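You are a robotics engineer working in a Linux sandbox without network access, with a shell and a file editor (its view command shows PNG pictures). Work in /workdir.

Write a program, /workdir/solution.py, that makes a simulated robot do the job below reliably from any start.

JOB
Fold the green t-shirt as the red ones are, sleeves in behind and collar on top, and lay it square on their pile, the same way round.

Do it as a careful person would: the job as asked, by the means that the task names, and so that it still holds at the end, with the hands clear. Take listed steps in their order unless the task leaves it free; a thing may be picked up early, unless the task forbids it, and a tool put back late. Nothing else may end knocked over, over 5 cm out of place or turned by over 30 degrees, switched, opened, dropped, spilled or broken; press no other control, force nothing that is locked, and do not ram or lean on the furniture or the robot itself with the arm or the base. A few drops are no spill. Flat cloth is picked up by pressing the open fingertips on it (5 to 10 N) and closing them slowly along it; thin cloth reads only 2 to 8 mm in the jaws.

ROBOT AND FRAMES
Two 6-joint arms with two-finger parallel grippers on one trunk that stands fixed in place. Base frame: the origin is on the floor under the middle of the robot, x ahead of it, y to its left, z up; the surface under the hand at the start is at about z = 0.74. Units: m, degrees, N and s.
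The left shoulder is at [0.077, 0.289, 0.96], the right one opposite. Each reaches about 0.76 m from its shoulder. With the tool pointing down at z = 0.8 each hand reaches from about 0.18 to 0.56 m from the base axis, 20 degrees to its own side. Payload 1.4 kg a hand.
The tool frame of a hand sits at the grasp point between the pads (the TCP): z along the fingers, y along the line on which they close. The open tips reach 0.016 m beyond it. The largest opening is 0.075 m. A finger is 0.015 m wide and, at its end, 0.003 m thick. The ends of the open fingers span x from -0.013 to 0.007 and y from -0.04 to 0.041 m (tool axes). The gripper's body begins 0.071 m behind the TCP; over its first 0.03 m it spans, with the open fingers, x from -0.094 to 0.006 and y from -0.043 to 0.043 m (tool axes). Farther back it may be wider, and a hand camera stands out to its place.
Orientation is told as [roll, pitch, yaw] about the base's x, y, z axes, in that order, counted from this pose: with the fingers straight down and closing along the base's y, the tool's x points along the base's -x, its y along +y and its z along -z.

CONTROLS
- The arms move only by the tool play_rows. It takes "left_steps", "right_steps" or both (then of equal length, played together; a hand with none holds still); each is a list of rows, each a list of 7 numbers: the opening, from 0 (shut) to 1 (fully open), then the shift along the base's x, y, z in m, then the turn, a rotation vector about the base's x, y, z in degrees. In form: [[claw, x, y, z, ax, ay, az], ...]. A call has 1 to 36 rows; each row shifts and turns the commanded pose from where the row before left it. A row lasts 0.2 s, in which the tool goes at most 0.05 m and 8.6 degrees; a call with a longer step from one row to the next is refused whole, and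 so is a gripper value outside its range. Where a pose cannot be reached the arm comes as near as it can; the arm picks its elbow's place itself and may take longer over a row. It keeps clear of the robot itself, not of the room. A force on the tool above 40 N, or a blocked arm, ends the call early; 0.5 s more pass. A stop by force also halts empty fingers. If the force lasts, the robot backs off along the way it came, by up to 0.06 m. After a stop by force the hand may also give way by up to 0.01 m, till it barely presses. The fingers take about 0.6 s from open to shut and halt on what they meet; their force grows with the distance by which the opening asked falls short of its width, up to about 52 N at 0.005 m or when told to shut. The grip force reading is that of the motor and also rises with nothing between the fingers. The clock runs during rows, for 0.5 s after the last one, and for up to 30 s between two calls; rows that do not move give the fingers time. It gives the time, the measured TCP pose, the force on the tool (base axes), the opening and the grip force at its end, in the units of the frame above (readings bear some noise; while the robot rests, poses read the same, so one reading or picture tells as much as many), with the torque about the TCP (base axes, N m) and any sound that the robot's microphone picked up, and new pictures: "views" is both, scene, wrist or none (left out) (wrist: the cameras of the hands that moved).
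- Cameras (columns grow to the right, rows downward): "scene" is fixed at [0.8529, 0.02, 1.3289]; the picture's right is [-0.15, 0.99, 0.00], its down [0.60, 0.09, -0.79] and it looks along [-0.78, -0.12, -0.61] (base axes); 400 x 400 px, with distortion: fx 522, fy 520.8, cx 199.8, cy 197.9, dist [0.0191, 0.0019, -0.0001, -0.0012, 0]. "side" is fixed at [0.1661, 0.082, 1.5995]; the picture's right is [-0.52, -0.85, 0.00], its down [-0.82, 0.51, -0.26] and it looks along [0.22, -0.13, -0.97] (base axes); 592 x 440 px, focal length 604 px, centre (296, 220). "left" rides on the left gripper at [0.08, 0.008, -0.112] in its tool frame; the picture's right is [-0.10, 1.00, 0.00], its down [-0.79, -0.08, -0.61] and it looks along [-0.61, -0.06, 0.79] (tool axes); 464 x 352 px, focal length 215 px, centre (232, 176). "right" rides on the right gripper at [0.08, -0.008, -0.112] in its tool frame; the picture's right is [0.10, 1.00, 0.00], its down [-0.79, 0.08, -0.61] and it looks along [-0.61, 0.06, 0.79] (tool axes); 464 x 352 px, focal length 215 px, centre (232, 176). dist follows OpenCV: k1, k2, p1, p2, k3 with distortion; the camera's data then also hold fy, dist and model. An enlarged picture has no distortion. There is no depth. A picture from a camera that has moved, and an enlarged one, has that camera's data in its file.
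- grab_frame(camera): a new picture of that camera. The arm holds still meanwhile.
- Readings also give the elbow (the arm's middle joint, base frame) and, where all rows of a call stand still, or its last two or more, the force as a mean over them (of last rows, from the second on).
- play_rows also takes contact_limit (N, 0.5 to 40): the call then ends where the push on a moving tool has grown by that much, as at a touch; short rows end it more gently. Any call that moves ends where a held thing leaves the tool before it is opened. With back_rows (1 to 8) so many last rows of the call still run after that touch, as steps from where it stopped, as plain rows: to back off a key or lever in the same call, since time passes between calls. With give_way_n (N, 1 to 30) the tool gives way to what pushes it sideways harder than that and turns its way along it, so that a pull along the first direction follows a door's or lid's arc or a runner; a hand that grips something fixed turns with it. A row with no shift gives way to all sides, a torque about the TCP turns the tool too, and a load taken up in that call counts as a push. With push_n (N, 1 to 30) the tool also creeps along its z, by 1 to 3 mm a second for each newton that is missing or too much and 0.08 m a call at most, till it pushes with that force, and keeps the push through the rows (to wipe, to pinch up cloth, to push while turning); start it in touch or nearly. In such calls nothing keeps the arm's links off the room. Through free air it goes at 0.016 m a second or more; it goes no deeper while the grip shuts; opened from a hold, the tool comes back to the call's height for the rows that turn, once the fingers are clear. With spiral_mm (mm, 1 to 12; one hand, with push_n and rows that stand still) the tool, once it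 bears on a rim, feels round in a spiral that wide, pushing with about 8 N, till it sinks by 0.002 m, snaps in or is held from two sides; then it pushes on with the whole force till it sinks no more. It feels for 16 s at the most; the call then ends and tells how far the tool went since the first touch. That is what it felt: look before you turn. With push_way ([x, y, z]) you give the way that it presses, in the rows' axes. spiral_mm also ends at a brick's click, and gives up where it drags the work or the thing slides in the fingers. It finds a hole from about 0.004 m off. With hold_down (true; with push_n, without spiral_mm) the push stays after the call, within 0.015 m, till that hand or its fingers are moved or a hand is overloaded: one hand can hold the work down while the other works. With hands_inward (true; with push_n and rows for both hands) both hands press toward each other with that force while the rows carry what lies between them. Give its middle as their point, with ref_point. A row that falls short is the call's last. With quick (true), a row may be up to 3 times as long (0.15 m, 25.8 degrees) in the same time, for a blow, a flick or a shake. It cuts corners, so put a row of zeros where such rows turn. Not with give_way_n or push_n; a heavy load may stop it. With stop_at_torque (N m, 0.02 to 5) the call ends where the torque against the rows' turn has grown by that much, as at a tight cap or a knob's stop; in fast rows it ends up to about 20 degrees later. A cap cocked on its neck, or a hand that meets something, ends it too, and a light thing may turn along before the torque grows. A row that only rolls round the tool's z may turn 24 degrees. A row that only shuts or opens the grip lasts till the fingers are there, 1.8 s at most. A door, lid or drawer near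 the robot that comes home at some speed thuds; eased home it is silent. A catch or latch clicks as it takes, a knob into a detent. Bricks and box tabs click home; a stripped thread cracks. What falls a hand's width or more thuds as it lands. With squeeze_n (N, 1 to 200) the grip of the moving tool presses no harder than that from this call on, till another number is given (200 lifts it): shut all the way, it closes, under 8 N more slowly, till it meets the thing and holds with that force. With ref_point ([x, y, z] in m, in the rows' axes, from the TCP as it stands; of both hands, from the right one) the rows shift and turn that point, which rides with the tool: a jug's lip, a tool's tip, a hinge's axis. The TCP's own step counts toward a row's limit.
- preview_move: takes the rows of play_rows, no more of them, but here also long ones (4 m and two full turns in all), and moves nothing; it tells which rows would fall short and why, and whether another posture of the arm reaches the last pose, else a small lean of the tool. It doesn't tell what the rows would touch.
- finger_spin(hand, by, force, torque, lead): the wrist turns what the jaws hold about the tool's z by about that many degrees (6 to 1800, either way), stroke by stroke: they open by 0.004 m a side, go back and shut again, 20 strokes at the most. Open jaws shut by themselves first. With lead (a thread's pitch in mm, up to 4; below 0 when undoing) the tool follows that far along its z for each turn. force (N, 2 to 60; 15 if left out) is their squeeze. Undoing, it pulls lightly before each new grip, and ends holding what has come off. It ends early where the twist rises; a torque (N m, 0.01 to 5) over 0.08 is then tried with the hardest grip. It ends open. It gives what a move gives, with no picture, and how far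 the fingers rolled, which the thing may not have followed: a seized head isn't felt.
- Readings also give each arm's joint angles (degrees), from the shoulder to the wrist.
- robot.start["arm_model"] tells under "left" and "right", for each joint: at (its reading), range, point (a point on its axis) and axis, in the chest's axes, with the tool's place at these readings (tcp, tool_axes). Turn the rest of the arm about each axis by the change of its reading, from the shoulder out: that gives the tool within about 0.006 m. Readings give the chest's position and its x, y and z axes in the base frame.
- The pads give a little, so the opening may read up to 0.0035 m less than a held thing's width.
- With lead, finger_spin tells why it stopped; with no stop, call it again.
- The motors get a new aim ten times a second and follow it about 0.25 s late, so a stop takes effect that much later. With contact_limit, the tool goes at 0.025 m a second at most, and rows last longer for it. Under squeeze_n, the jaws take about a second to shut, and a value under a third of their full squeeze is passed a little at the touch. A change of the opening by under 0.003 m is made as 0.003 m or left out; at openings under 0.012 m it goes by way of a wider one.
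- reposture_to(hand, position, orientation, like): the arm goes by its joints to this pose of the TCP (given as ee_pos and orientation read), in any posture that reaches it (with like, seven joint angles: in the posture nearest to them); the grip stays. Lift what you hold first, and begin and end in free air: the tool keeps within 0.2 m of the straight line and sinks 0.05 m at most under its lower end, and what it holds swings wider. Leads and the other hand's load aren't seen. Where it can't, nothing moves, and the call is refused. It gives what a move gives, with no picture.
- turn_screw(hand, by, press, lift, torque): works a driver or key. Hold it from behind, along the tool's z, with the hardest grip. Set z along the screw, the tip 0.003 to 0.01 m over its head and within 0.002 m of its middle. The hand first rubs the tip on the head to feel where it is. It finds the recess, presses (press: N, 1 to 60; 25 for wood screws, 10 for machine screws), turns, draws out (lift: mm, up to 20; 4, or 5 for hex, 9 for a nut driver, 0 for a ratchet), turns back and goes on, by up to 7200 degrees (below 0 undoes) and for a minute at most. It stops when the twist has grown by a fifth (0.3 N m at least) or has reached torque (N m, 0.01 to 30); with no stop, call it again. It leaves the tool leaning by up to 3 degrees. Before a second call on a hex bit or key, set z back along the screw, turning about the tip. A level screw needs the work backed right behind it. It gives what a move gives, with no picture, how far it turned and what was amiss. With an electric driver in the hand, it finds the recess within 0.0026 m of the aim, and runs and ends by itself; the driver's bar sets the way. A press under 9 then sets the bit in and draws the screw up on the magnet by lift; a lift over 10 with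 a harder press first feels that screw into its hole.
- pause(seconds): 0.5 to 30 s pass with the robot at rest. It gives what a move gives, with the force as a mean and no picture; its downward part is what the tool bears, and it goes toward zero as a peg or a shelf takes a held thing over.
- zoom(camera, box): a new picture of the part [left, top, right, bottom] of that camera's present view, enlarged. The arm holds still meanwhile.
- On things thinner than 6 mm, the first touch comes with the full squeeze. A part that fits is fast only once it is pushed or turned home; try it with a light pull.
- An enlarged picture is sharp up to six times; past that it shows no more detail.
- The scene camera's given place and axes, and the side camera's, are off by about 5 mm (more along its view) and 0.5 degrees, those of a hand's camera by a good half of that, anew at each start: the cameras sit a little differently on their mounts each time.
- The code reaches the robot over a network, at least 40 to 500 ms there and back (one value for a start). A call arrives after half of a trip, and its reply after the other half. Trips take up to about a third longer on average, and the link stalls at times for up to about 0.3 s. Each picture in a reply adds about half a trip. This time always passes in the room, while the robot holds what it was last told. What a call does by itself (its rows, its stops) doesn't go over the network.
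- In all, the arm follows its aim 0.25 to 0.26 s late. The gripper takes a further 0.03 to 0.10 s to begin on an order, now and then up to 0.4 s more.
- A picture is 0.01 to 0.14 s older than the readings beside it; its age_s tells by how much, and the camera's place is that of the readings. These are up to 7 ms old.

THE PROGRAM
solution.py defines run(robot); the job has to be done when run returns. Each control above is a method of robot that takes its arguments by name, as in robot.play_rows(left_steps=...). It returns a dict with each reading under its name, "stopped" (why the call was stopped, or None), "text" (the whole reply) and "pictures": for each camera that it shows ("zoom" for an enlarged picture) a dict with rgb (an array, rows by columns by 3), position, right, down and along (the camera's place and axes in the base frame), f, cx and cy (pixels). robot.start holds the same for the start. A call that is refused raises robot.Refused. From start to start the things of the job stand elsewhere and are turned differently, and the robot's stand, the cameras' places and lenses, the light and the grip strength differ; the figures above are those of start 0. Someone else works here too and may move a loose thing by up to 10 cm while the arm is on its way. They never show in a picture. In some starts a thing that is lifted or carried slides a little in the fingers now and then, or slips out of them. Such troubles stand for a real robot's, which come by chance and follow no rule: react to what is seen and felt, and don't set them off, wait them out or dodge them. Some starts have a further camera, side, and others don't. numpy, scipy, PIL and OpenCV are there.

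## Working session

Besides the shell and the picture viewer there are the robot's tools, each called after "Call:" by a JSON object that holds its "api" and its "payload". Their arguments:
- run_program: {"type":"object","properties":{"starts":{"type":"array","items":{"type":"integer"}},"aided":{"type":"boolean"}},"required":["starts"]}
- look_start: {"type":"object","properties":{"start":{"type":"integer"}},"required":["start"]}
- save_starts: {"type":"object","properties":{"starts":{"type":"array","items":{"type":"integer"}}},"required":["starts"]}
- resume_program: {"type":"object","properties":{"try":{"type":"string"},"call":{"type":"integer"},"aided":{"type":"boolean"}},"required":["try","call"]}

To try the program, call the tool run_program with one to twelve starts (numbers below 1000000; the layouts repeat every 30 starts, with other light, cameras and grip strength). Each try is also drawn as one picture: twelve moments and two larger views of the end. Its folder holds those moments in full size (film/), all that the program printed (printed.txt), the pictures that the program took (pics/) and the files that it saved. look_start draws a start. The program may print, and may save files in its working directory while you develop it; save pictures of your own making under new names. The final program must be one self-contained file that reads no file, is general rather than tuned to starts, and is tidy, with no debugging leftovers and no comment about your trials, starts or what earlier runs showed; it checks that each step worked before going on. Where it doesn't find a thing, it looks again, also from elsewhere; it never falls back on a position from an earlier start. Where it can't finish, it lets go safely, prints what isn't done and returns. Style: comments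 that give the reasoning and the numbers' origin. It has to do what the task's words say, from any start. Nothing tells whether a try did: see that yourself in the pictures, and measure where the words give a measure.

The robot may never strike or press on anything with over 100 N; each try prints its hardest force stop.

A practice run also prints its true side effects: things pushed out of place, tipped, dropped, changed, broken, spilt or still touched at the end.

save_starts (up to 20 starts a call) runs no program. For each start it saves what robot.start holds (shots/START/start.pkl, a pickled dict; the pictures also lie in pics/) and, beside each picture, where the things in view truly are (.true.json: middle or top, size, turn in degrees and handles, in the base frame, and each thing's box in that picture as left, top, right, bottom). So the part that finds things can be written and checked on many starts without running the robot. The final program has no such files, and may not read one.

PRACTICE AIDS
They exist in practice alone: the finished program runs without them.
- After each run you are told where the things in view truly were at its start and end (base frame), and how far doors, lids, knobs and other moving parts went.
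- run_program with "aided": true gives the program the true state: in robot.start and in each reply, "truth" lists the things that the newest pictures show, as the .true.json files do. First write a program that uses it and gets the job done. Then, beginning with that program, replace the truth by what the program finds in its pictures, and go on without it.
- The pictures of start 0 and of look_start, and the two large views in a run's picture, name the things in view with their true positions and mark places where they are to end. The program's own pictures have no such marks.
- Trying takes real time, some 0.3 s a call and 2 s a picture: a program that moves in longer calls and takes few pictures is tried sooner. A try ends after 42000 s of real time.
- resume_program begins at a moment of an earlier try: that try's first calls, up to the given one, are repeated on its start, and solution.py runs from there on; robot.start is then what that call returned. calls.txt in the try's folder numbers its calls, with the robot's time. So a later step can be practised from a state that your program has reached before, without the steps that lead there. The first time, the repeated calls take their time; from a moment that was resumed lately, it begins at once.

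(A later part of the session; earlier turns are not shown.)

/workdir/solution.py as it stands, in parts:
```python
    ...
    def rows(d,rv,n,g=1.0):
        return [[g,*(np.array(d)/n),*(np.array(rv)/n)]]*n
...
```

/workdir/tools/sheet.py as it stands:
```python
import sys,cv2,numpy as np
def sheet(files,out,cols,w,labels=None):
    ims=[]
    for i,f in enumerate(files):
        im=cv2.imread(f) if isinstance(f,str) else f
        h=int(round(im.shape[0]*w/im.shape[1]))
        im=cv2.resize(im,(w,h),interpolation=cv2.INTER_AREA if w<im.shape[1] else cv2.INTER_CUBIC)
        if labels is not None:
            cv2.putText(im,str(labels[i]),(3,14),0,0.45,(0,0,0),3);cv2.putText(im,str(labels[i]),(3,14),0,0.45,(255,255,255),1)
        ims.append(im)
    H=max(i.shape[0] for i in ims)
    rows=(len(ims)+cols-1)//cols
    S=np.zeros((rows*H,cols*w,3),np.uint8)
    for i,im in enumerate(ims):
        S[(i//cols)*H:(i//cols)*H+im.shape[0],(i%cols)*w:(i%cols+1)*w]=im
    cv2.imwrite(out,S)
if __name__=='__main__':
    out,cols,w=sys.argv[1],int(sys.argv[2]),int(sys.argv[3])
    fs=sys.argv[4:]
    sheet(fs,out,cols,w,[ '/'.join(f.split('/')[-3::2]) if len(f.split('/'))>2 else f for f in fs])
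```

View /workdir/runs/004_start0/film.png

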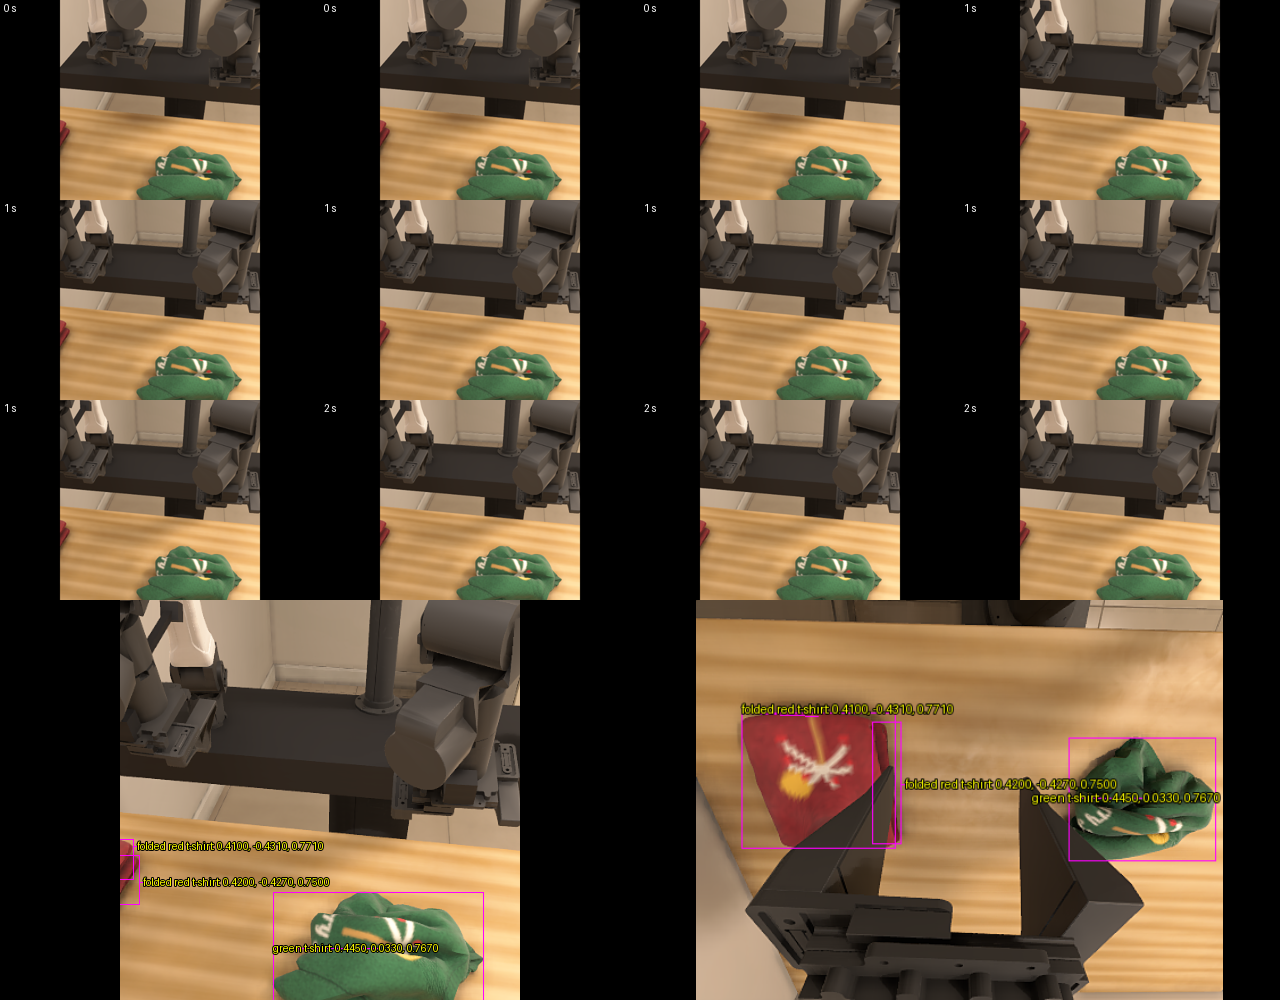

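View /workdir/v/a.jpg

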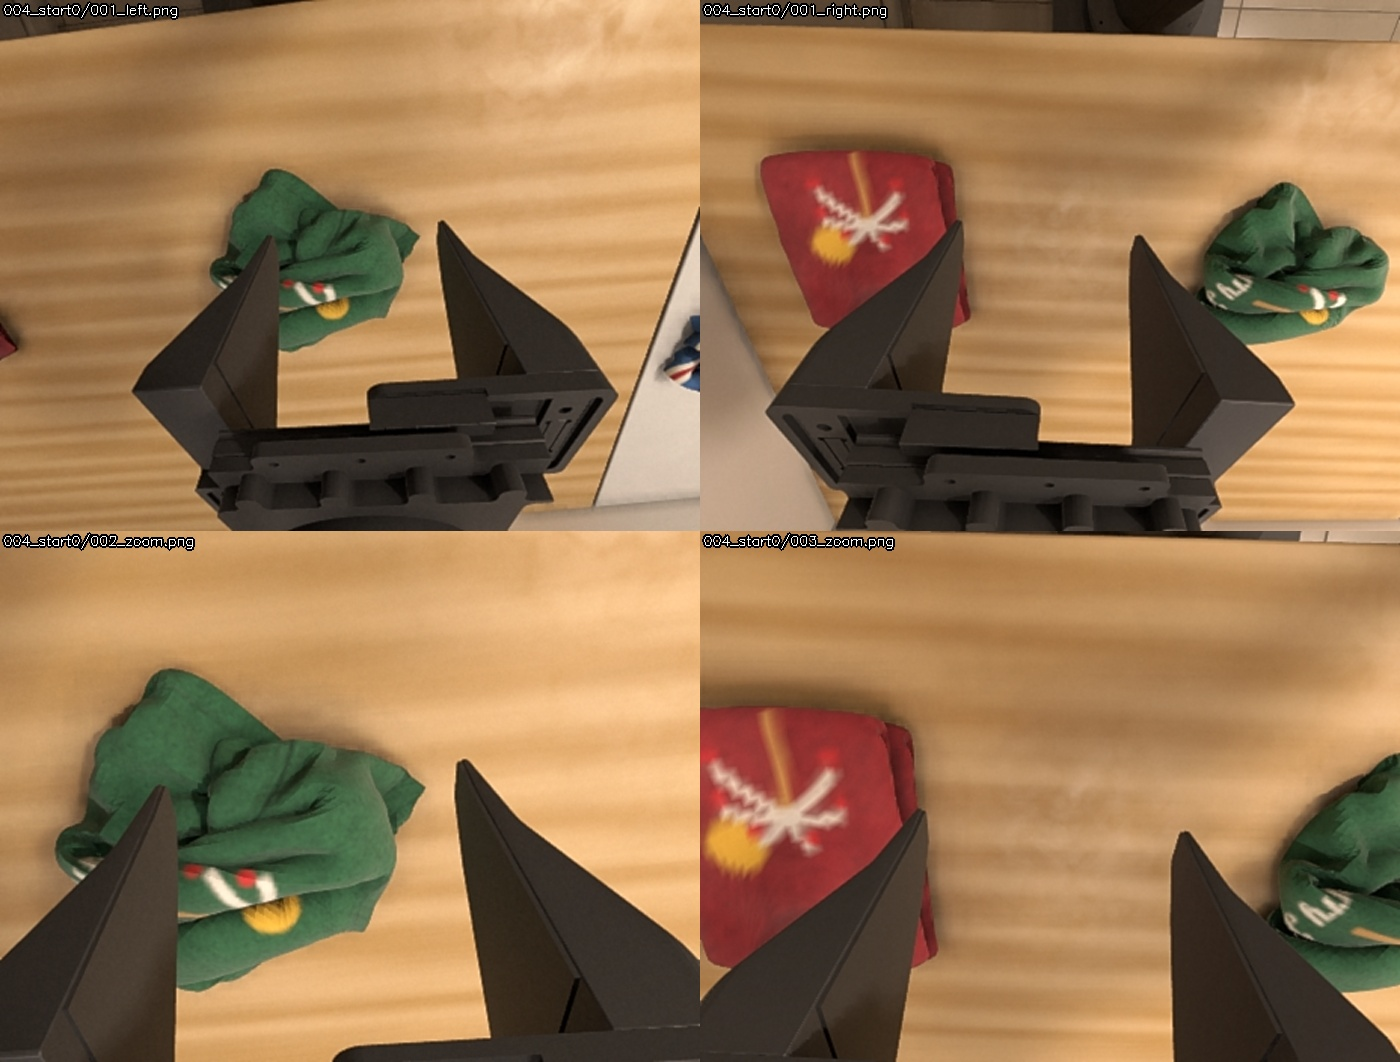

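```bash
cd /workdir; cat > tools/geo.py <<'E'
import pickle,numpy as np
from scipy.spatial.transform import Rotation as Rot
np.set_printoptions(precision=4,suppress=True,linewidth=150)
for s in (0,5,20):
  d=pickle.load(open(f'shots/{s}/start.pkl','rb'))
  for h in('left','right'):
    m=d['arm_model'][h]
    P=np.array(m['point']);A=np.array(m['axis']);q=np.array(m['at']);t=np.array(m['tcp']);T=np.array(m['tool_axes']).T
    tgt=np.array([0,0,0,90,0,90,0.])
    for i in range(6,-1,-1):
        if i==2: continue
        R=Rot.from_rotvec(A[i]/np.linalg.norm(A[i])*np.radians(tgt[i]-q[i])).as_matrix()
        t=P[i]+R@(t-P[i]);T=R@T
        for j in range(i+1,7):
            P[j]=P[i]+R@(P[j]-P[i]);A[j]=R@A[j]
    if s==0: print(h);print(np.c_[P,A]);print(T)
    print(t)
# pile positions from side pictures
import cv2
for s in (0,2,4,10,16,20,23,25):
  d=pickle.load(open(f'shots/{s}/start.pkl','rb'))
  for c,p in d['pictures'].items():
    im=p['rgb'].astype(float)
    m=((im[...,0]>2.2*im[...,1])&(im[...,0]>60)&(im[...,2]>0.7*im[...,1])).astype(np.uint8)
    m=cv2.morphologyEx(m,cv2.MORPH_OPEN,np.ones((5,5)))
    v,u=np.nonzero(m)
    if len(u)<100: continue
    D=p['along']+np.outer((u-p['cx'])/p['f'],p['right'])+np.outer((v-p['cy'])/p['f'],p['down'])
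    X=p['position']+D*((0.78-p['position'][2])/D[:,2])[:,None]
    print(s,c,len(u),X.mean(0),cv2.minAreaRect((X[:,:2]*1000).astype(np.float32)))
E
python3 tools/geo.py; python3 tools/sheet.py v/a.jpg 4 460 $(for i in 10 16 20 25; do echo shots/$i/pics/000_side.png shots/$i/pics/000_right.png shots/$i/pics/000_left.png shots/$i/pics/000_scene.png; done)
```

```text
left
[[ 0.06    0.3    -0.0409  0.      0.     -1.    ]
 [ 0.08    0.2999  0.     -0.      0.9999  0.    ]
 [ 0.08    0.2999  0.      0.      0.      0.    ]
 [ 0.08    0.3     0.264  -0.      0.9999 -0.    ]
 [ 0.3251  0.3     0.324  -0.      0.9999 -0.    ]
 [ 0.3991  0.3     0.3634  0.0002  0.      1.    ]
 [ 0.4344  0.3     0.3239 -1.     -0.0001  0.0001]]
[[-0.0001 -0.0001  1.    ]
 [ 0.      1.      0.0001]
 [-1.      0.     -0.0001]]
[0.5653 0.3    0.2798]
right
[[ 0.06   -0.3    -0.0409  0.      0.      1.    ]
 [ 0.08   -0.3    -0.      0.0001  1.      0.    ]
 [ 0.08   -0.3    -0.      0.      0.      0.    ]
 [ 0.08   -0.3     0.264   0.0001  1.      0.    ]
 [ 0.325  -0.3     0.324   0.0001  1.      0.    ]
 [ 0.399  -0.3     0.3636  0.0001 -0.     -1.    ]
 [ 0.4343 -0.3     0.324   1.     -0.      0.0001]]
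[[ 0.0001  0.      1.    ]
 [-0.0001  1.     -0.    ]
 [-1.     -0.0001  0.0001]]
[ 0.5653 -0.3     0.2801]
[0.5653 0.3    0.2799]
[ 0.5654 -0.3     0.28  ]
[0.5653 0.3    0.28  ]
[ 0.5653 -0.3     0.28  ]
0 scene 516 [ 0.3459 -0.3452  0.78  ] ((343.5876159667969, -342.318115234375), (96.58831024169922, 24.30723762512207), 25.258174896240234)
0 right 8759 [ 0.4147 -0.4112  0.78  ] ((427.53826904296875, -420.2816467285156), (214.3320770263672, 199.89825439453125), 3.9320850372314453)
0 side 5341 [ 0.357  -0.3951  0.78  ] ((366.68670654296875, -423.674560546875), (184.44862365722656, 159.84622192382812), 76.02655792236328)
2 right 3610 [ 0.4421 -0.6813  0.78  ] ((460.98675537109375, -691.2682495117188), (172.8723907470703, 181.13404846191406), 4.51914644241333)
2 side 2860 [ 0.5101 -0.6746  0.78  ] ((482.26593017578125, -680.2317504882812), (248.22987365722656, 81.38646697998047), 38.00211715698242)
4 scene 270 [ 0.3299 -0.5989  0.78  ] ((324.1352233886719, -601.8163452148438), (65.89013671875, 23.052507400512695), 2.075962781906128)
4 right 3085 [ 0.3446 -0.6197  0.78  ] ((384.1812744140625, -610.943603515625), (107.56314849853516, 234.0847930908203), 62.34943389892578)
10 scene 916 [ 0.1281 -0.489   0.78  ] ((104.87296295166016, -493.21533203125), (153.3327178955078, 53.759525299072266), 17.065711975097656)
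10 right 1303 [ 0.232  -0.5942  0.78  ] ((236.10704040527344, -593.372314453125), (27.690950393676758, 80.5414810180664), 5.901780128479004)
16 right 672 [ 0.6207 -0.0426  0.78  ] ((636.0224609375, -8.734161376953125), (182.43081665039062, 86.62890625), 64.771240234375)
16 left 590 [ 0.5688 -0.0311  0.78  ] ((572.6640014648438, -61.907615661621094), (93.49918365478516, 166.45924377441406), 6.4817304611206055)
16 side 4149 [ 0.7255 -0.0235  0.78  ] ((731.5115966796875, -33.56050109863281), (130.6942138671875, 132.79641723632812), 43.4751091003418)
20 scene 500 [0.6437 0.3755 0.78  ] ((647.5347900390625, 377.8263244628906), (74.27075958251953, 67.5937271118164), 75.2114028930664)
20 left 561 [0.6566 0.3993 0.78  ] ((668.3118896484375, 396.7594909667969), (138.57235717773438, 227.79217529296875), 41.14672088623047)
20 side 5897 [0.7221 0.4045 0.78  ] ((725.9575805664062, 402.9200439453125), (189.89425659179688, 215.85629272460938), 1.3869725465774536)
23 right 4423 [ 0.3824 -0.6515  0.78  ] ((393.73675537109375, -674.1116943359375), (183.7867431640625, 170.82400512695312), 2.776719808578491)
23 side 3010 [ 0.342  -0.6686  0.78  ] ((342.8552551269531, -662.6259155273438), (112.49982452392578, 76.46778869628906), 59.454856872558594)
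25 side 8500 [ 0.7917 -0.1223  0.78  ] ((799.477294921875, -149.98153686523438), (217.77481079101562, 192.62228393554688), 45.200679779052734)
```

View /workdir/v/a.jpg

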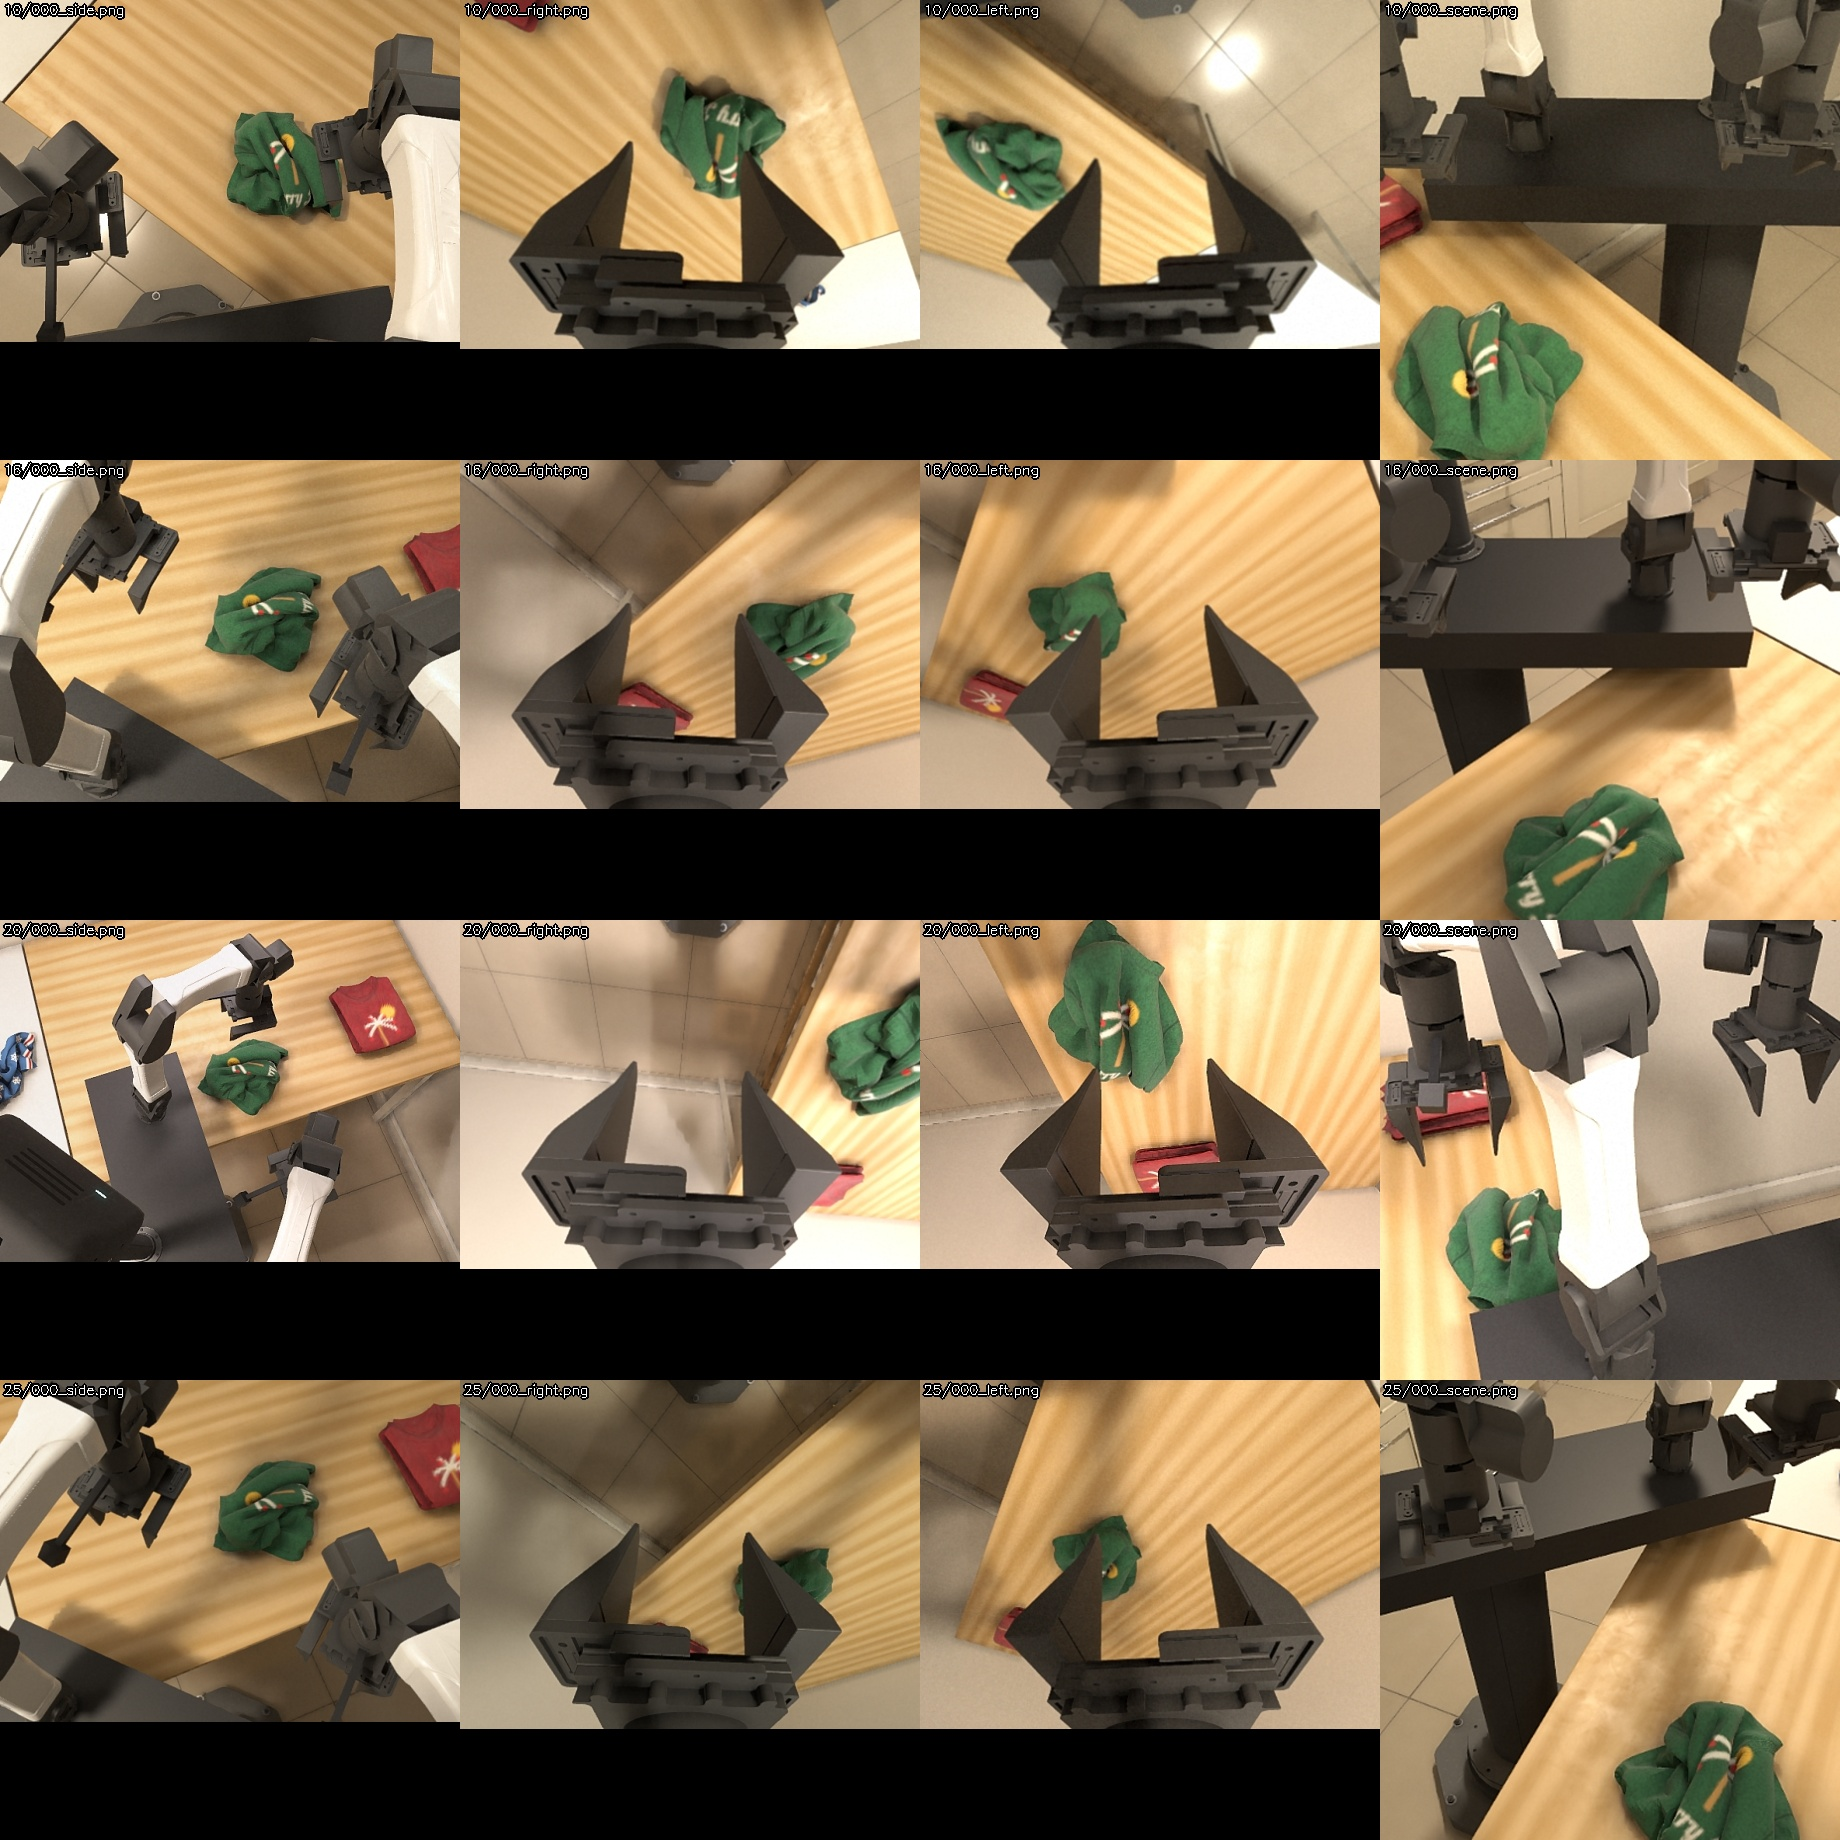

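```bash
cd /workdir; mkdir -p src exp
cat > src/kin.py <<'E'
import numpy as np
from scipy.spatial.transform import Rotation as Rot
SIDE={'left':1,'right':-1}
LO=np.array([-148,-88,2,-88,2,-118.]);HI=np.array([173,118,175,88,178,118.])
UPPER=0.264;FORE=np.hypot(0.245,0.06);FORE_A=np.arctan2(0.06,0.245);WRIST=0.074;TOOL=0.1663;TOOL_X=0.044
def rz(a):
    c,s=np.cos(a),np.sin(a);return np.array([[c,-s,0],[s,c,0],[0,0,1.]])
def ry(a):
    c,s=np.cos(a),np.sin(a);return np.array([[c,0,s],[0,1.,0],[-s,0,c]])
def rx(a):
    c,s=np.cos(a),np.sin(a);return np.array([[1.,0,0],[0,c,-s],[0,s,c]])
T0=np.array([[0,0,1.],[0,1,0],[-1,0,0]])
DOWN=np.diag([-1.,1,-1])
def base(hand): return np.array([0.06,0.3*SIDE[hand],0.96])
def fk(hand,q,links=False):
    s=SIDE[hand];q=np.radians(q)
    R=rz(-s*q[0]);sh=base(hand)+R@[0.02,0,0]
    R=R@ry(q[1]);el=sh+R@[0,0,UPPER]
    R=R@ry(q[2]-np.pi/2);wr=el+R@[0.245,0,0.06]
    R=R@ry(q[3]);w2=wr+R@[WRIST,0,0]
    R=R@rz(s*(q[4]-np.pi/2))@rx(-s*q[5])@T0
    p=w2+R@[TOOL_X,0,TOOL]
    return (p,R,[sh,el,wr,w2]) if links else (p,R)
def ik(hand,p,R):
    s=SIDE[hand];w=np.asarray(p)-R@[TOOL_X,0,TOOL]-base(hand)
    az=np.arctan2(w[1],w[0]);M=rz(-az)@R@T0.T
    pitch=np.arctan2(-M[2,0],M[0,0]);yaw=np.arcsin(np.clip(M[1,0],-1,1));roll=np.arctan2(-M[1,2],M[1,1])
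    if pitch<-np.pi/2: pitch+=2*np.pi
    r=np.hypot(w[0],w[1])-0.02-WRIST*np.cos(pitch);z=w[2]+WRIST*np.sin(pitch);d=np.hypot(r,z)
    if d>UPPER+FORE or d<0.03: return None
    q2=np.arctan2(r,z)-np.arccos((UPPER**2+d*d-FORE**2)/(2*UPPER*d))
    q3=np.pi-np.arccos((UPPER**2+FORE**2-d*d)/(2*UPPER*FORE))+FORE_A
    return np.degrees([-s*az,q2,q3,pitch-q2-q3+np.pi/2,np.pi/2+s*yaw,-s*roll])
def margin(hand,p,R):
    q=ik(hand,p,R)
    if q is None: return -99
    return min((q-LO).min(),(HI-q).min(),q[2]-22)
def rpy2R(o): return Rot.from_euler('xyz',o,degrees=True).as_matrix()@DOWN
def toolR(yaw=0,tilt=0,lean=0):
    """fingers down, closing line turned by yaw; tilt: tips swing to the tool's front"""
    return rz(np.radians(yaw))@ry(-np.radians(tilt))@rx(np.radians(lean))@DOWN
def radial(hand,p):
    d=np.asarray(p)[:2]-base(hand)[:2];return np.degrees(np.arctan2(d[1],d[0]))
E
cat > tools/tkin.py <<'E'
import sys,pickle;sys.path.insert(0,'src')
from kin import *
np.set_printoptions(precision=3,suppress=True,linewidth=170)
for s in (0,5):
  d=pickle.load(open(f'shots/{s}/start.pkl','rb'))
  for h in SIDE:
    q=np.delete(d[h+'_joint angles'],2);p,R=fk(h,q)
    print(p-d[h+'_ee_pos'],np.abs(R-rpy2R(d[h+'_orientation'])).max(),ik(h,p,R)-q)
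print(fk('left',[30.5,33.7,69.3,86.1,83.2,29.8])[0], np.abs(fk('left',[30.5,33.7,69.3,86.1,83.2,29.8])[1]-rpy2R([-1.3,11.2,-.3])).max())
# tilt range by radius and height
for z in (0.756,0.8,0.85,0.9,0.95,1.0,1.05,1.1,1.15,1.2,1.3,1.4,1.5):
    o=[]
    for r in (0.1,0.15,0.2,0.25,0.3,0.35,0.4,0.45,0.5,0.55,0.6,0.65,0.7):
        ts=[t for t in range(-60,170,2) if margin('left',[0.06+r,0.3,z],toolR(0,t))>1]
        o.append('%4d:%-4d'%(ts[0],ts[-1]) if ts else '    -    ')
    print(z,'\t',''.join(o))
E
python3 tools/tkin.py
```

```text
[ 0. -0.  0.] 0.0011195103053908521 [0. 0. 0. 0. 0. 0.]
[-0. -0. -0.] 0.0017545454998298257 [-0.  0.  0. -0.  0.  0.]
[-0.  0. -0.] 0.0018813278305656912 [-0. -0.  0. -0.  0. -0.]
[-0. -0. -0.] 0.0009308195810529087 [ 0.  0. -0.  0.  0.  0.]
[0.335 0.09  0.955] 0.0011128268028435806
0.756 	  -60:10   -60:20   -60:32   -50:44   -40:56   -30:62   -20:68    -8:72     4:78    16:84    28:92    40:102   54:114 
0.8 	  -60:20   -60:28   -58:36   -46:46   -36:60   -28:68   -18:72    -8:76     4:82    16:88    28:94    40:102   54:120 
0.85 	  -60:36   -60:46   -50:46   -40:54   -30:64   -22:74   -14:78    -4:82     8:86    20:92    30:98    42:104   56:128 
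0.9 	  -60:42   -48:52   -38:62   -30:64   -24:70   -16:82    -8:84     0:88    12:92    22:96    34:102   46:108   58:120 
0.95 	  -32:48   -28:58   -24:70   -20:76   -14:80    -8:92    -2:92     6:94    16:96    28:100   38:106   50:112   62:124 
1.0 	    2:50    -8:66    -8:76    -6:88    -4:90     2:100    6:100   14:100   22:104   34:106   44:110   54:116   66:142 
1.05 	   24:50    12:74     8:84     6:100    8:102   10:108   16:108   22:108   30:110   40:112   50:116   60:122   72:144 
1.1 	   38:50    26:74    20:94    18:112   18:114   20:116   24:114   30:114   38:116   48:118   56:122   66:128   78:146 
1.15 	   48:50    38:74    32:104   30:124   30:128   30:124   34:122   40:122   48:122   56:124   64:128   74:134   86:146 
1.2 	     -      50:74    44:138   40:140   40:134   40:130   44:128   50:128   56:128   64:132   72:136   82:144   94:146 
1.3 	  162:168   68:162   64:156   60:150   60:146   62:144   66:142   70:142   76:142   82:146   90:152  102:156     -    
1.4 	  160:168  136:168   84:166   84:162   84:158   86:156   88:156   92:156   98:160  104:168  114:160     -        -    
1.5 	  160:168  136:168  108:168  108:168  108:168  110:168  112:168  116:168  124:168  140:152     -        -        -    
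```

```bash
cd /workdir; cat > src/xlib.py <<'E'
import time,pickle
np.set_printoptions(precision=4,suppress=True,linewidth=170)
def slerp(A,B,t): return Rot.from_rotvec(Rot.from_matrix(B@A.T).as_rotvec()*t).as_matrix()@A
def ang(A,B): return np.degrees(np.linalg.norm(Rot.from_matrix(B@A.T).as_rotvec()))
class X:
    def __init__(s,robot):
        s.robot=robot;s.t0=time.time();s.r=robot.start;s.pics=[];s.cmd={}
        s.g={h:(1.0 if s.r[h+'_gripper_width']>0.02 else 0.0) for h in SIDE}
        for h in SIDE: s.cmd[h]=s.pose(h)
    def pose(s,h): return np.array(s.r[h+'_ee_pos']),rpy2R(s.r[h+'_orientation'])
    def q(s,h): return np.delete(s.r[h+'_joint angles'],2)
    def log(s,tag):
        r=s.r
        o=f"[{r['time']:.1f}|{time.time()-s.t0:.0f}] {tag}"
        for h in SIDE: o+=f" {h[0]}:{r[h+'_ee_pos']} {r[h+'_orientation']} F{r[h+'_ft_force']} w{r[h+'_gripper_width']}"
        if r['stopped']: o+=' STOP '+str(r['stopped'])
        for k,v in r.items():
            if k not in('stopped','text','time','pictures','truth','chest position','chest axes','arm_model') and not k.startswith(('left_','right_')) and 'joints allow' not in k: o+=f' | {k}: {v}'
        print(o)
    def truth(s):
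        for t in s.r.get('truth',[]):
            if 'green' in t['name']: return t
    def play(s,paths,tag='',**kw):
        """paths: hand -> list of (p,R,g), one per row"""
        n=max(len(v) for v in paths.values())
        for a in range(0,n,36):
            steps={}
            for h,v in paths.items():
                v=v+[v[-1]]*(n-len(v));p0,R0=s.pose(h) if s.frommeas else s.cmd[h];rows=[]
                for p,R,g in v[a:a+36]:
                    rows.append([float(g),*map(float,p-p0),*map(float,np.degrees(Rot.from_matrix(R@R0.T).as_rotvec()))]);p0,R0=p,R
                steps[h+'_steps']=rows;s.cmd[h]=(p0,R0);s.g[h]=g
            s.r=s.robot.play_rows(**steps,**kw);s.log(tag);s.keep(s.r,tag)
            if s.r['stopped'] or any('out of reach' in k for k in s.r):
                for h in paths: s.cmd[h]=s.pose(h)
                break
        return s.r
    frommeas=False
    def keep(s,r,tag):
        for c,p in r['pictures'].items():
            s.pics.append(dict(p,cam=c,tag=tag,q={h:s.q(h) for h in SIDE},truth=r.get('truth')))
    def go(s,tag='',step=0.04,turn=7.5,joint=False,hold=0,kw={},**tg):
        """tg: hand -> list of (p,R,g) waypoints (same count for both hands)"""
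        tg={h:(v if isinstance(v,list) else [v]) for h,v in tg.items()}
        paths={h:[] for h in tg};cur={h:s.cmd[h] for h in tg};gg={h:s.g[h] for h in tg}
        for i in range(len(next(iter(tg.values())))):
            W={}
            for h in tg:
                p,R,g=tg[h][i];W[h]=(cur[h][0] if p is None else np.array(p,float),cur[h][1] if R is None else R,gg[h] if g is None else g)
            n=max(1,max(int(np.ceil(max(np.linalg.norm(W[h][0]-cur[h][0])/step,ang(W[h][1],cur[h][1])/turn))) for h in tg))
            while True:
                seg={}
                for h in tg:
                    if joint:
                        qa,qb=ik(h,*cur[h]),ik(h,*W[h][:2]);seg[h]=[(*fk(h,qa+(qb-qa)*k/n),W[h][2]) for k in range(1,n+1)]
                    else: seg[h]=[(cur[h][0]+(W[h][0]-cur[h][0])*k/n,slerp(cur[h][1],W[h][1],k/n),W[h][2]) for k in range(1,n+1)]
                ok=all(np.linalg.norm(b[0]-a[0])<=step*1.05 and ang(a[1],b[1])<=turn*1.05 for h in tg for a,b in zip([cur[h]]+seg[h],seg[h]))
                if ok: break
                n+=1
            for h in tg:
                m=min(margin(h,p,R) for p,R,_ in seg[h])
                if m<0: print('   !! margin',h,i,m)
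                paths[h]+=seg[h];cur[h]=W[h][:2];gg[h]=W[h][2]
        for h in tg: paths[h]+=[paths[h][-1]]*hold
        return s.play(paths,tag,**kw)
    def grab(s,cam,tag=''):
        r=s.robot.grab_frame(camera=cam);s.keep(r,tag);s.tr=r.get('truth');return r['pictures'][cam]
    def zoom(s,cam,box,tag=''):
        r=s.robot.zoom(camera=cam,box=box);s.keep(r,tag);return r['pictures']['zoom']
    def show(s):
        for t in s.tr or []:
            if 'green' in t['name']: print('   T',{k:t[k] for k in('centre','own_corners','neck','lies_open','top_z')})
def minR(h,p,yaw=None,lo=0,m=4):
    if yaw is None: yaw=radial(h,p)
    for t in range(lo,150,2):
        if margin(h,p,toolR(yaw,t))>m: return toolR(yaw,t)
E
cat > tools/mk.sh <<'E'
#!/bin/bash
# usage: mk.sh exp/file.py
cd /workdir; cat src/kin.py src/xlib.py "$@" > solution.py; python3 -c "import ast;ast.parse(open('solution.py').read())"; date
E
chmod +x tools/mk.sh
cat > exp/e1.py <<'E'
def run(robot):
    x=X(robot)
    c=np.array(x.truth()['centre'])
    x.go('away',right=([0.25,-0.45,1.0],toolR(-30,10),1),left=([c[0]-0.02,c[1],0.9],toolR(-30,0),1),joint=True)
    x.go('zero',left=(None,None,1),hold=2)
    x.go('zero',left=(None,None,1),hold=2)
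    x.go('down',left=([c[0]-0.02,c[1],0.80],None,1),kw=dict(views='wrist'))
    x.go('touch',left=([c[0]-0.02,c[1],0.75],None,1),step=0.01,kw=dict(views='wrist',contact_limit=8))
    x.go('shut',left=(None,None,0),hold=3,kw=dict(views='wrist'))
    x.go('lift',left=([c[0]-0.02,c[1],0.95],None,0),kw=dict(views='both'))
    x.grab('side');x.show()
    x.go('lift',left=([0.42,0.1,1.38],toolR(-30,95),0),right=([0.3,-0.4,1.0],toolR(75,50),1),joint=True,hold=5,kw=dict(views='both'))
    x.grab('side');x.show()
    x.go('lay',left=[([0.42,-0.15,1.3],toolR(-50,85),0),([0.42,0.0,1.05],toolR(-40,40),0),([0.42,0.35,0.8],toolR(0,10),0),([0.42,0.37,0.78],toolR(0,10),0)],kw=dict(views='both'))
    x.grab('side');x.show()
    x.go('open',left=(None,None,1),hold=2)
    x.go('up',left=([0.25,0.45,1.0],toolR(20,10),1),right=([0.25,-0.45,1.0],toolR(-30,10),1),joint=True)
    x.grab('side');x.show()
E
tools/mk.sh exp/e1.py
```

```text
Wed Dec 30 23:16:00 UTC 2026
```

Call:
{"api": "run_program", "payload": {"starts": [15], "aided": true}}

```text
start 15: the program ran to its end; ended at 30 s after 15 calls; force stops 0; side effects: none; picture: runs/005_start15/film.png
truly, at the start (base frame, m): green t-shirt middle [0.388, 0.025, 0.767], its own corners (two of the hem, then the upper outer ends) [[0.356, 0.106, 0.742], [0.368, 0.065, 0.742], [0.45, -0.011, 0.741], [0.323, 0.072, 0.751]], the middle of its top edge [0.359, 0.114, 0.743], 24% lying open; folded red t-shirt middle [0.41, -0.431, 0.771], turned -89.0 degrees; folded red t-shirt middle [0.42, -0.427, 0.75], turned -91.0 degrees
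truly, at the end (base frame, m): green t-shirt middle [0.441, 0.35, 0.77], its own corners (two of the hem, then the upper outer ends) [[0.376, 0.321, 0.742], [0.395, 0.275, 0.752], [0.503, 0.338, 0.742], [0.357, 0.35, 0.757]], the middle of its top edge [0.412, 0.329, 0.741], 21% lying open; folded red t-shirt middle [0.41, -0.431, 0.771], turned -89.0 degrees; folded red t-shirt middle [0.42, -0.427, 0.75], turned -91.0 degrees
0.7724] [-0.1, -0.4, -29.8] F[-0.2, 0.1, 2.0] w0.0749 r:[0.2487, -0.4512, 1.0002] [-0.2, -9.7, -30.0] F[-0.1, 0.7, 0.5] w0.0749 STOP stopped in row 6 (left hand): the force on the tool changed by as much as was asked; the commanded pose now lies on the row's line, as far along as the tool got | stopped in row 6 (left hand): the force on the tool changed by as much as was asked; the commanded pose now lies on the row's line, as far along as the tool got
[12.6|113] shut l:[0.368, 0.0242, 0.7739] [0.0, -0.2, -30.3] F[-0.1, -0.2, 2.8] w0.0112 r:[0.2487, -0.4512, 1.0002] [-0.2, -9.7, -30.0] F[0.2, -0.4, -0.3] w0.0749
[14.5|150] lift l:[0.369, 0.0265, 0.9459] [0.0, -0.3, -30.3] F[-8.2, 7.4, -5.2] w0.0109 r:[0.2487, -0.4512, 1.0002] [-0.2, -9.7, -30.0] F[-0.1, 0.0, 0.0] w0.0749
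   T {'centre': [0.388, 0.02, 0.918], 'own_corners': [[0.348, 0.08, 0.86], [0.366, 0.041, 0.831], [0.476, -0.025, 0.865], [0.323, 0.062, 0.894]], 'neck': [0.377, 0.086, 0.844], 'lies_open': 0.17, 'top_z': 0.981}
   !! margin right 0 -14.040480037114861
[18.0|219] lift l:[0.4571, 0.0342, 1.162] [-6.2, -53.7, -26.4] F[-2.8, 0.4, -5.1] w0.0109 r:[0.2552, -0.427, 0.9883] [17.6, -19.5, 29.3] F[-0.2, -0.6, 0.0] w0.0749 | right hand out of reach, approached as far as the arm can: row 10 (row 10: joint 4 at its end (1 is at the shoulder); short by 0.003 m and 3.0 degrees)
   T {'centre': [0.48, 0.021, 1.151], 'own_corners': [[0.498, 0.044, 1.068], [0.491, 0.014, 1.057], [0.549, -0.011, 1.158], [0.455, 0.04, 1.081]], 'neck': [0.518, 0.041, 1.07], 'lies_open': 0.13, 'top_z': 1.238}
   !! margin left 0 -99
[24.6|349] lay l:[0.4187, 0.3648, 0.7914] [-0.9, -11.9, -0.8] F[-3.2, -2.4, 1.5] w0.0101 r:[0.255, -0.4274, 0.9884] [17.6, -19.6, 29.1] F[-0.3, 0.9, -0.8] w0.0749
   T {'centre': [0.437, 0.35, 0.774], 'own_corners': [[0.377, 0.321, 0.743], [0.399, 0.278, 0.752], [0.504, 0.337, 0.741], [0.357, 0.35, 0.755]], 'neck': [0.412, 0.33, 0.741], 'lies_open': 0.19, 'top_z': 0.838}
[27.2|387] open l:[0.4182, 0.366, 0.7905] [-0.8, -11.7, -0.3] F[-1.6, -0.9, 0.9] w0.0745 r:[0.2549, -0.4274, 0.9884] [17.6, -19.6, 29.1] F[-0.3, 0.3, -0.4] w0.0749
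[29.8|411] up l:[0.2511, 0.4493, 1.0069] [-0.2, -11.6, 19.9] F[0.4, -1.8, -3.5] w0.0745 r:[0.2489, -0.4492, 1.0007] [0.7, -10.3, -30.0] F[1.0, -3.1, 2.5] w0.0749
   T {'centre': [0.441, 0.35, 0.77], 'own_corners': [[0.376, 0.321, 0.742], [0.395, 0.275, 0.752], [0.503, 0.338, 0.742], [0.357, 0.35, 0.757]], 'neck': [0.412, 0.329, 0.741], 'lies_open': 0.21, 'top_z': 0.824}
```

```bash
cd /workdir; R=$(ls -d runs/* | tail -1); cat $R/printed.txt; ls $R/pics/*.png; python3 tools/sheet.py v/a.jpg 4 460 $(ls $R/pics/*.png | tail -n +5)
```

```text
[2.5|3] away l:[0.3656, 0.0253, 0.9008] [0.1, 0.1, -29.7] F[-3.3, 3.6, -0.8] w0.0749 r:[0.2487, -0.4512, 1.0004] [-0.1, -9.8, -30.0] F[2.9, -1.0, 1.3] w0.0749
[3.8|5] zero l:[0.3651, 0.025, 0.9011] [0.1, 0.2, -29.7] F[-2.1, 1.7, 0.4] w0.0749 r:[0.2488, -0.4512, 1.0003] [-0.1, -9.7, -30.0] F[1.8, -1.1, 2.0] w0.0749
[5.1|6] zero l:[0.3651, 0.025, 0.9011] [0.1, 0.2, -29.7] F[-2.6, 1.2, -0.7] w0.0749 r:[0.2488, -0.4512, 1.0003] [-0.1, -9.7, -30.0] F[0.7, -0.8, 0.2] w0.0749
[6.5|13] down l:[0.3675, 0.0229, 0.8036] [-0.1, -0.5, -29.7] F[-4.5, 3.3, 2.3] w0.0749 r:[0.2487, -0.4512, 1.0003] [-0.1, -9.7, -30.0] F[1.2, -0.6, 1.5] w0.0749
[9.6|56] touch l:[0.3665, 0.0234, 0.7724] [-0.1, -0.4, -29.8] F[-0.2, 0.1, 2.0] w0.0749 r:[0.2487, -0.4512, 1.0002] [-0.2, -9.7, -30.0] F[-0.1, 0.7, 0.5] w0.0749 STOP stopped in row 6 (left hand): the force on the tool changed by as much as was asked; the commanded pose now lies on the row's line, as far along as the tool got | stopped in row 6 (left hand): the force on the tool changed by as much as was asked; the commanded pose now lies on the row's line, as far along as the tool got
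[12.6|113] shut l:[0.368, 0.0242, 0.7739] [0.0, -0.2, -30.3] F[-0.1, -0.2, 2.8] w0.0112 r:[0.2487, -0.4512, 1.0002] [-0.2, -9.7, -30.0] F[0.2, -0.4, -0.3] w0.0749
[14.5|150] lift l:[0.369, 0.0265, 0.9459] [0.0, -0.3, -30.3] F[-8.2, 7.4, -5.2] w0.0109 r:[0.2487, -0.4512, 1.0002] [-0.2, -9.7, -30.0] F[-0.1, 0.0, 0.0] w0.0749
   T {'centre': [0.388, 0.02, 0.918], 'own_corners': [[0.348, 0.08, 0.86], [0.366, 0.041, 0.831], [0.476, -0.025, 0.865], [0.323, 0.062, 0.894]], 'neck': [0.377, 0.086, 0.844], 'lies_open': 0.17, 'top_z': 0.981}
   !! margin right 0 -14.040480037114861
[18.0|219] lift l:[0.4571, 0.0342, 1.162] [-6.2, -53.7, -26.4] F[-2.8, 0.4, -5.1] w0.0109 r:[0.2552, -0.427, 0.9883] [17.6, -19.5, 29.3] F[-0.2, -0.6, 0.0] w0.0749 | right hand out of reach, approached as far as the arm can: row 10 (row 10: joint 4 at its end (1 is at the shoulder); short by 0.003 m and 3.0 degrees)
   T {'centre': [0.48, 0.021, 1.151], 'own_corners': [[0.498, 0.044, 1.068], [0.491, 0.014, 1.057], [0.549, -0.011, 1.158], [0.455, 0.04, 1.081]], 'neck': [0.518, 0.041, 1.07], 'lies_open': 0.13, 'top_z': 1.238}
   !! margin left 0 -99
[24.6|349] lay l:[0.4187, 0.3648, 0.7914] [-0.9, -11.9, -0.8] F[-3.2, -2.4, 1.5] w0.0101 r:[0.255, -0.4274, 0.9884] [17.6, -19.6, 29.1] F[-0.3, 0.9, -0.8] w0.0749
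   T {'centre': [0.437, 0.35, 0.774], 'own_corners': [[0.377, 0.321, 0.743], [0.399, 0.278, 0.752], [0.504, 0.337, 0.741], [0.357, 0.35, 0.755]], 'neck': [0.412, 0.33, 0.741], 'lies_open': 0.19, 'top_z': 0.838}
[27.2|387] open l:[0.4182, 0.366, 0.7905] [-0.8, -11.7, -0.3] F[-1.6, -0.9, 0.9] w0.0745 r:[0.2549, -0.4274, 0.9884] [17.6, -19.6, 29.1] F[-0.3, 0.3, -0.4] w0.0749
[29.8|411] up l:[0.2511, 0.4493, 1.0069] [-0.2, -11.6, 19.9] F[0.4, -1.8, -3.5] w0.0745 r:[0.2489, -0.4492, 1.0007] [0.7, -10.3, -30.0] F[1.0, -3.1, 2.5] w0.0749
   T {'centre': [0.441, 0.35, 0.77], 'own_corners': [[0.376, 0.321, 0.742], [0.395, 0.275, 0.752], [0.503, 0.338, 0.742], [0.357, 0.35, 0.757]], 'neck': [0.412, 0.329, 0.741], 'lies_open': 0.21, 'top_z': 0.824}
runs/005_start15/pics/000_left.png
runs/005_start15/pics/000_right.png
runs/005_start15/pics/000_scene.png
runs/005_start15/pics/000_side.png
runs/005_start15/pics/005_left.png
runs/005_start15/pics/006_left.png
runs/005_start15/pics/007_left.png
runs/005_start15/pics/009_left.png
runs/005_start15/pics/009_scene.png
runs/005_start15/pics/010_side.png
runs/005_start15/pics/011_left.png
runs/005_start15/pics/011_right.png
runs/005_start15/pics/011_scene.png
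runs/005_start15/pics/012_side.png
runs/005_start15/pics/013_left.png
runs/005_start15/pics/013_scene.png
runs/005_start15/pics/014_side.png
runs/005_start15/pics/018_side.png
```

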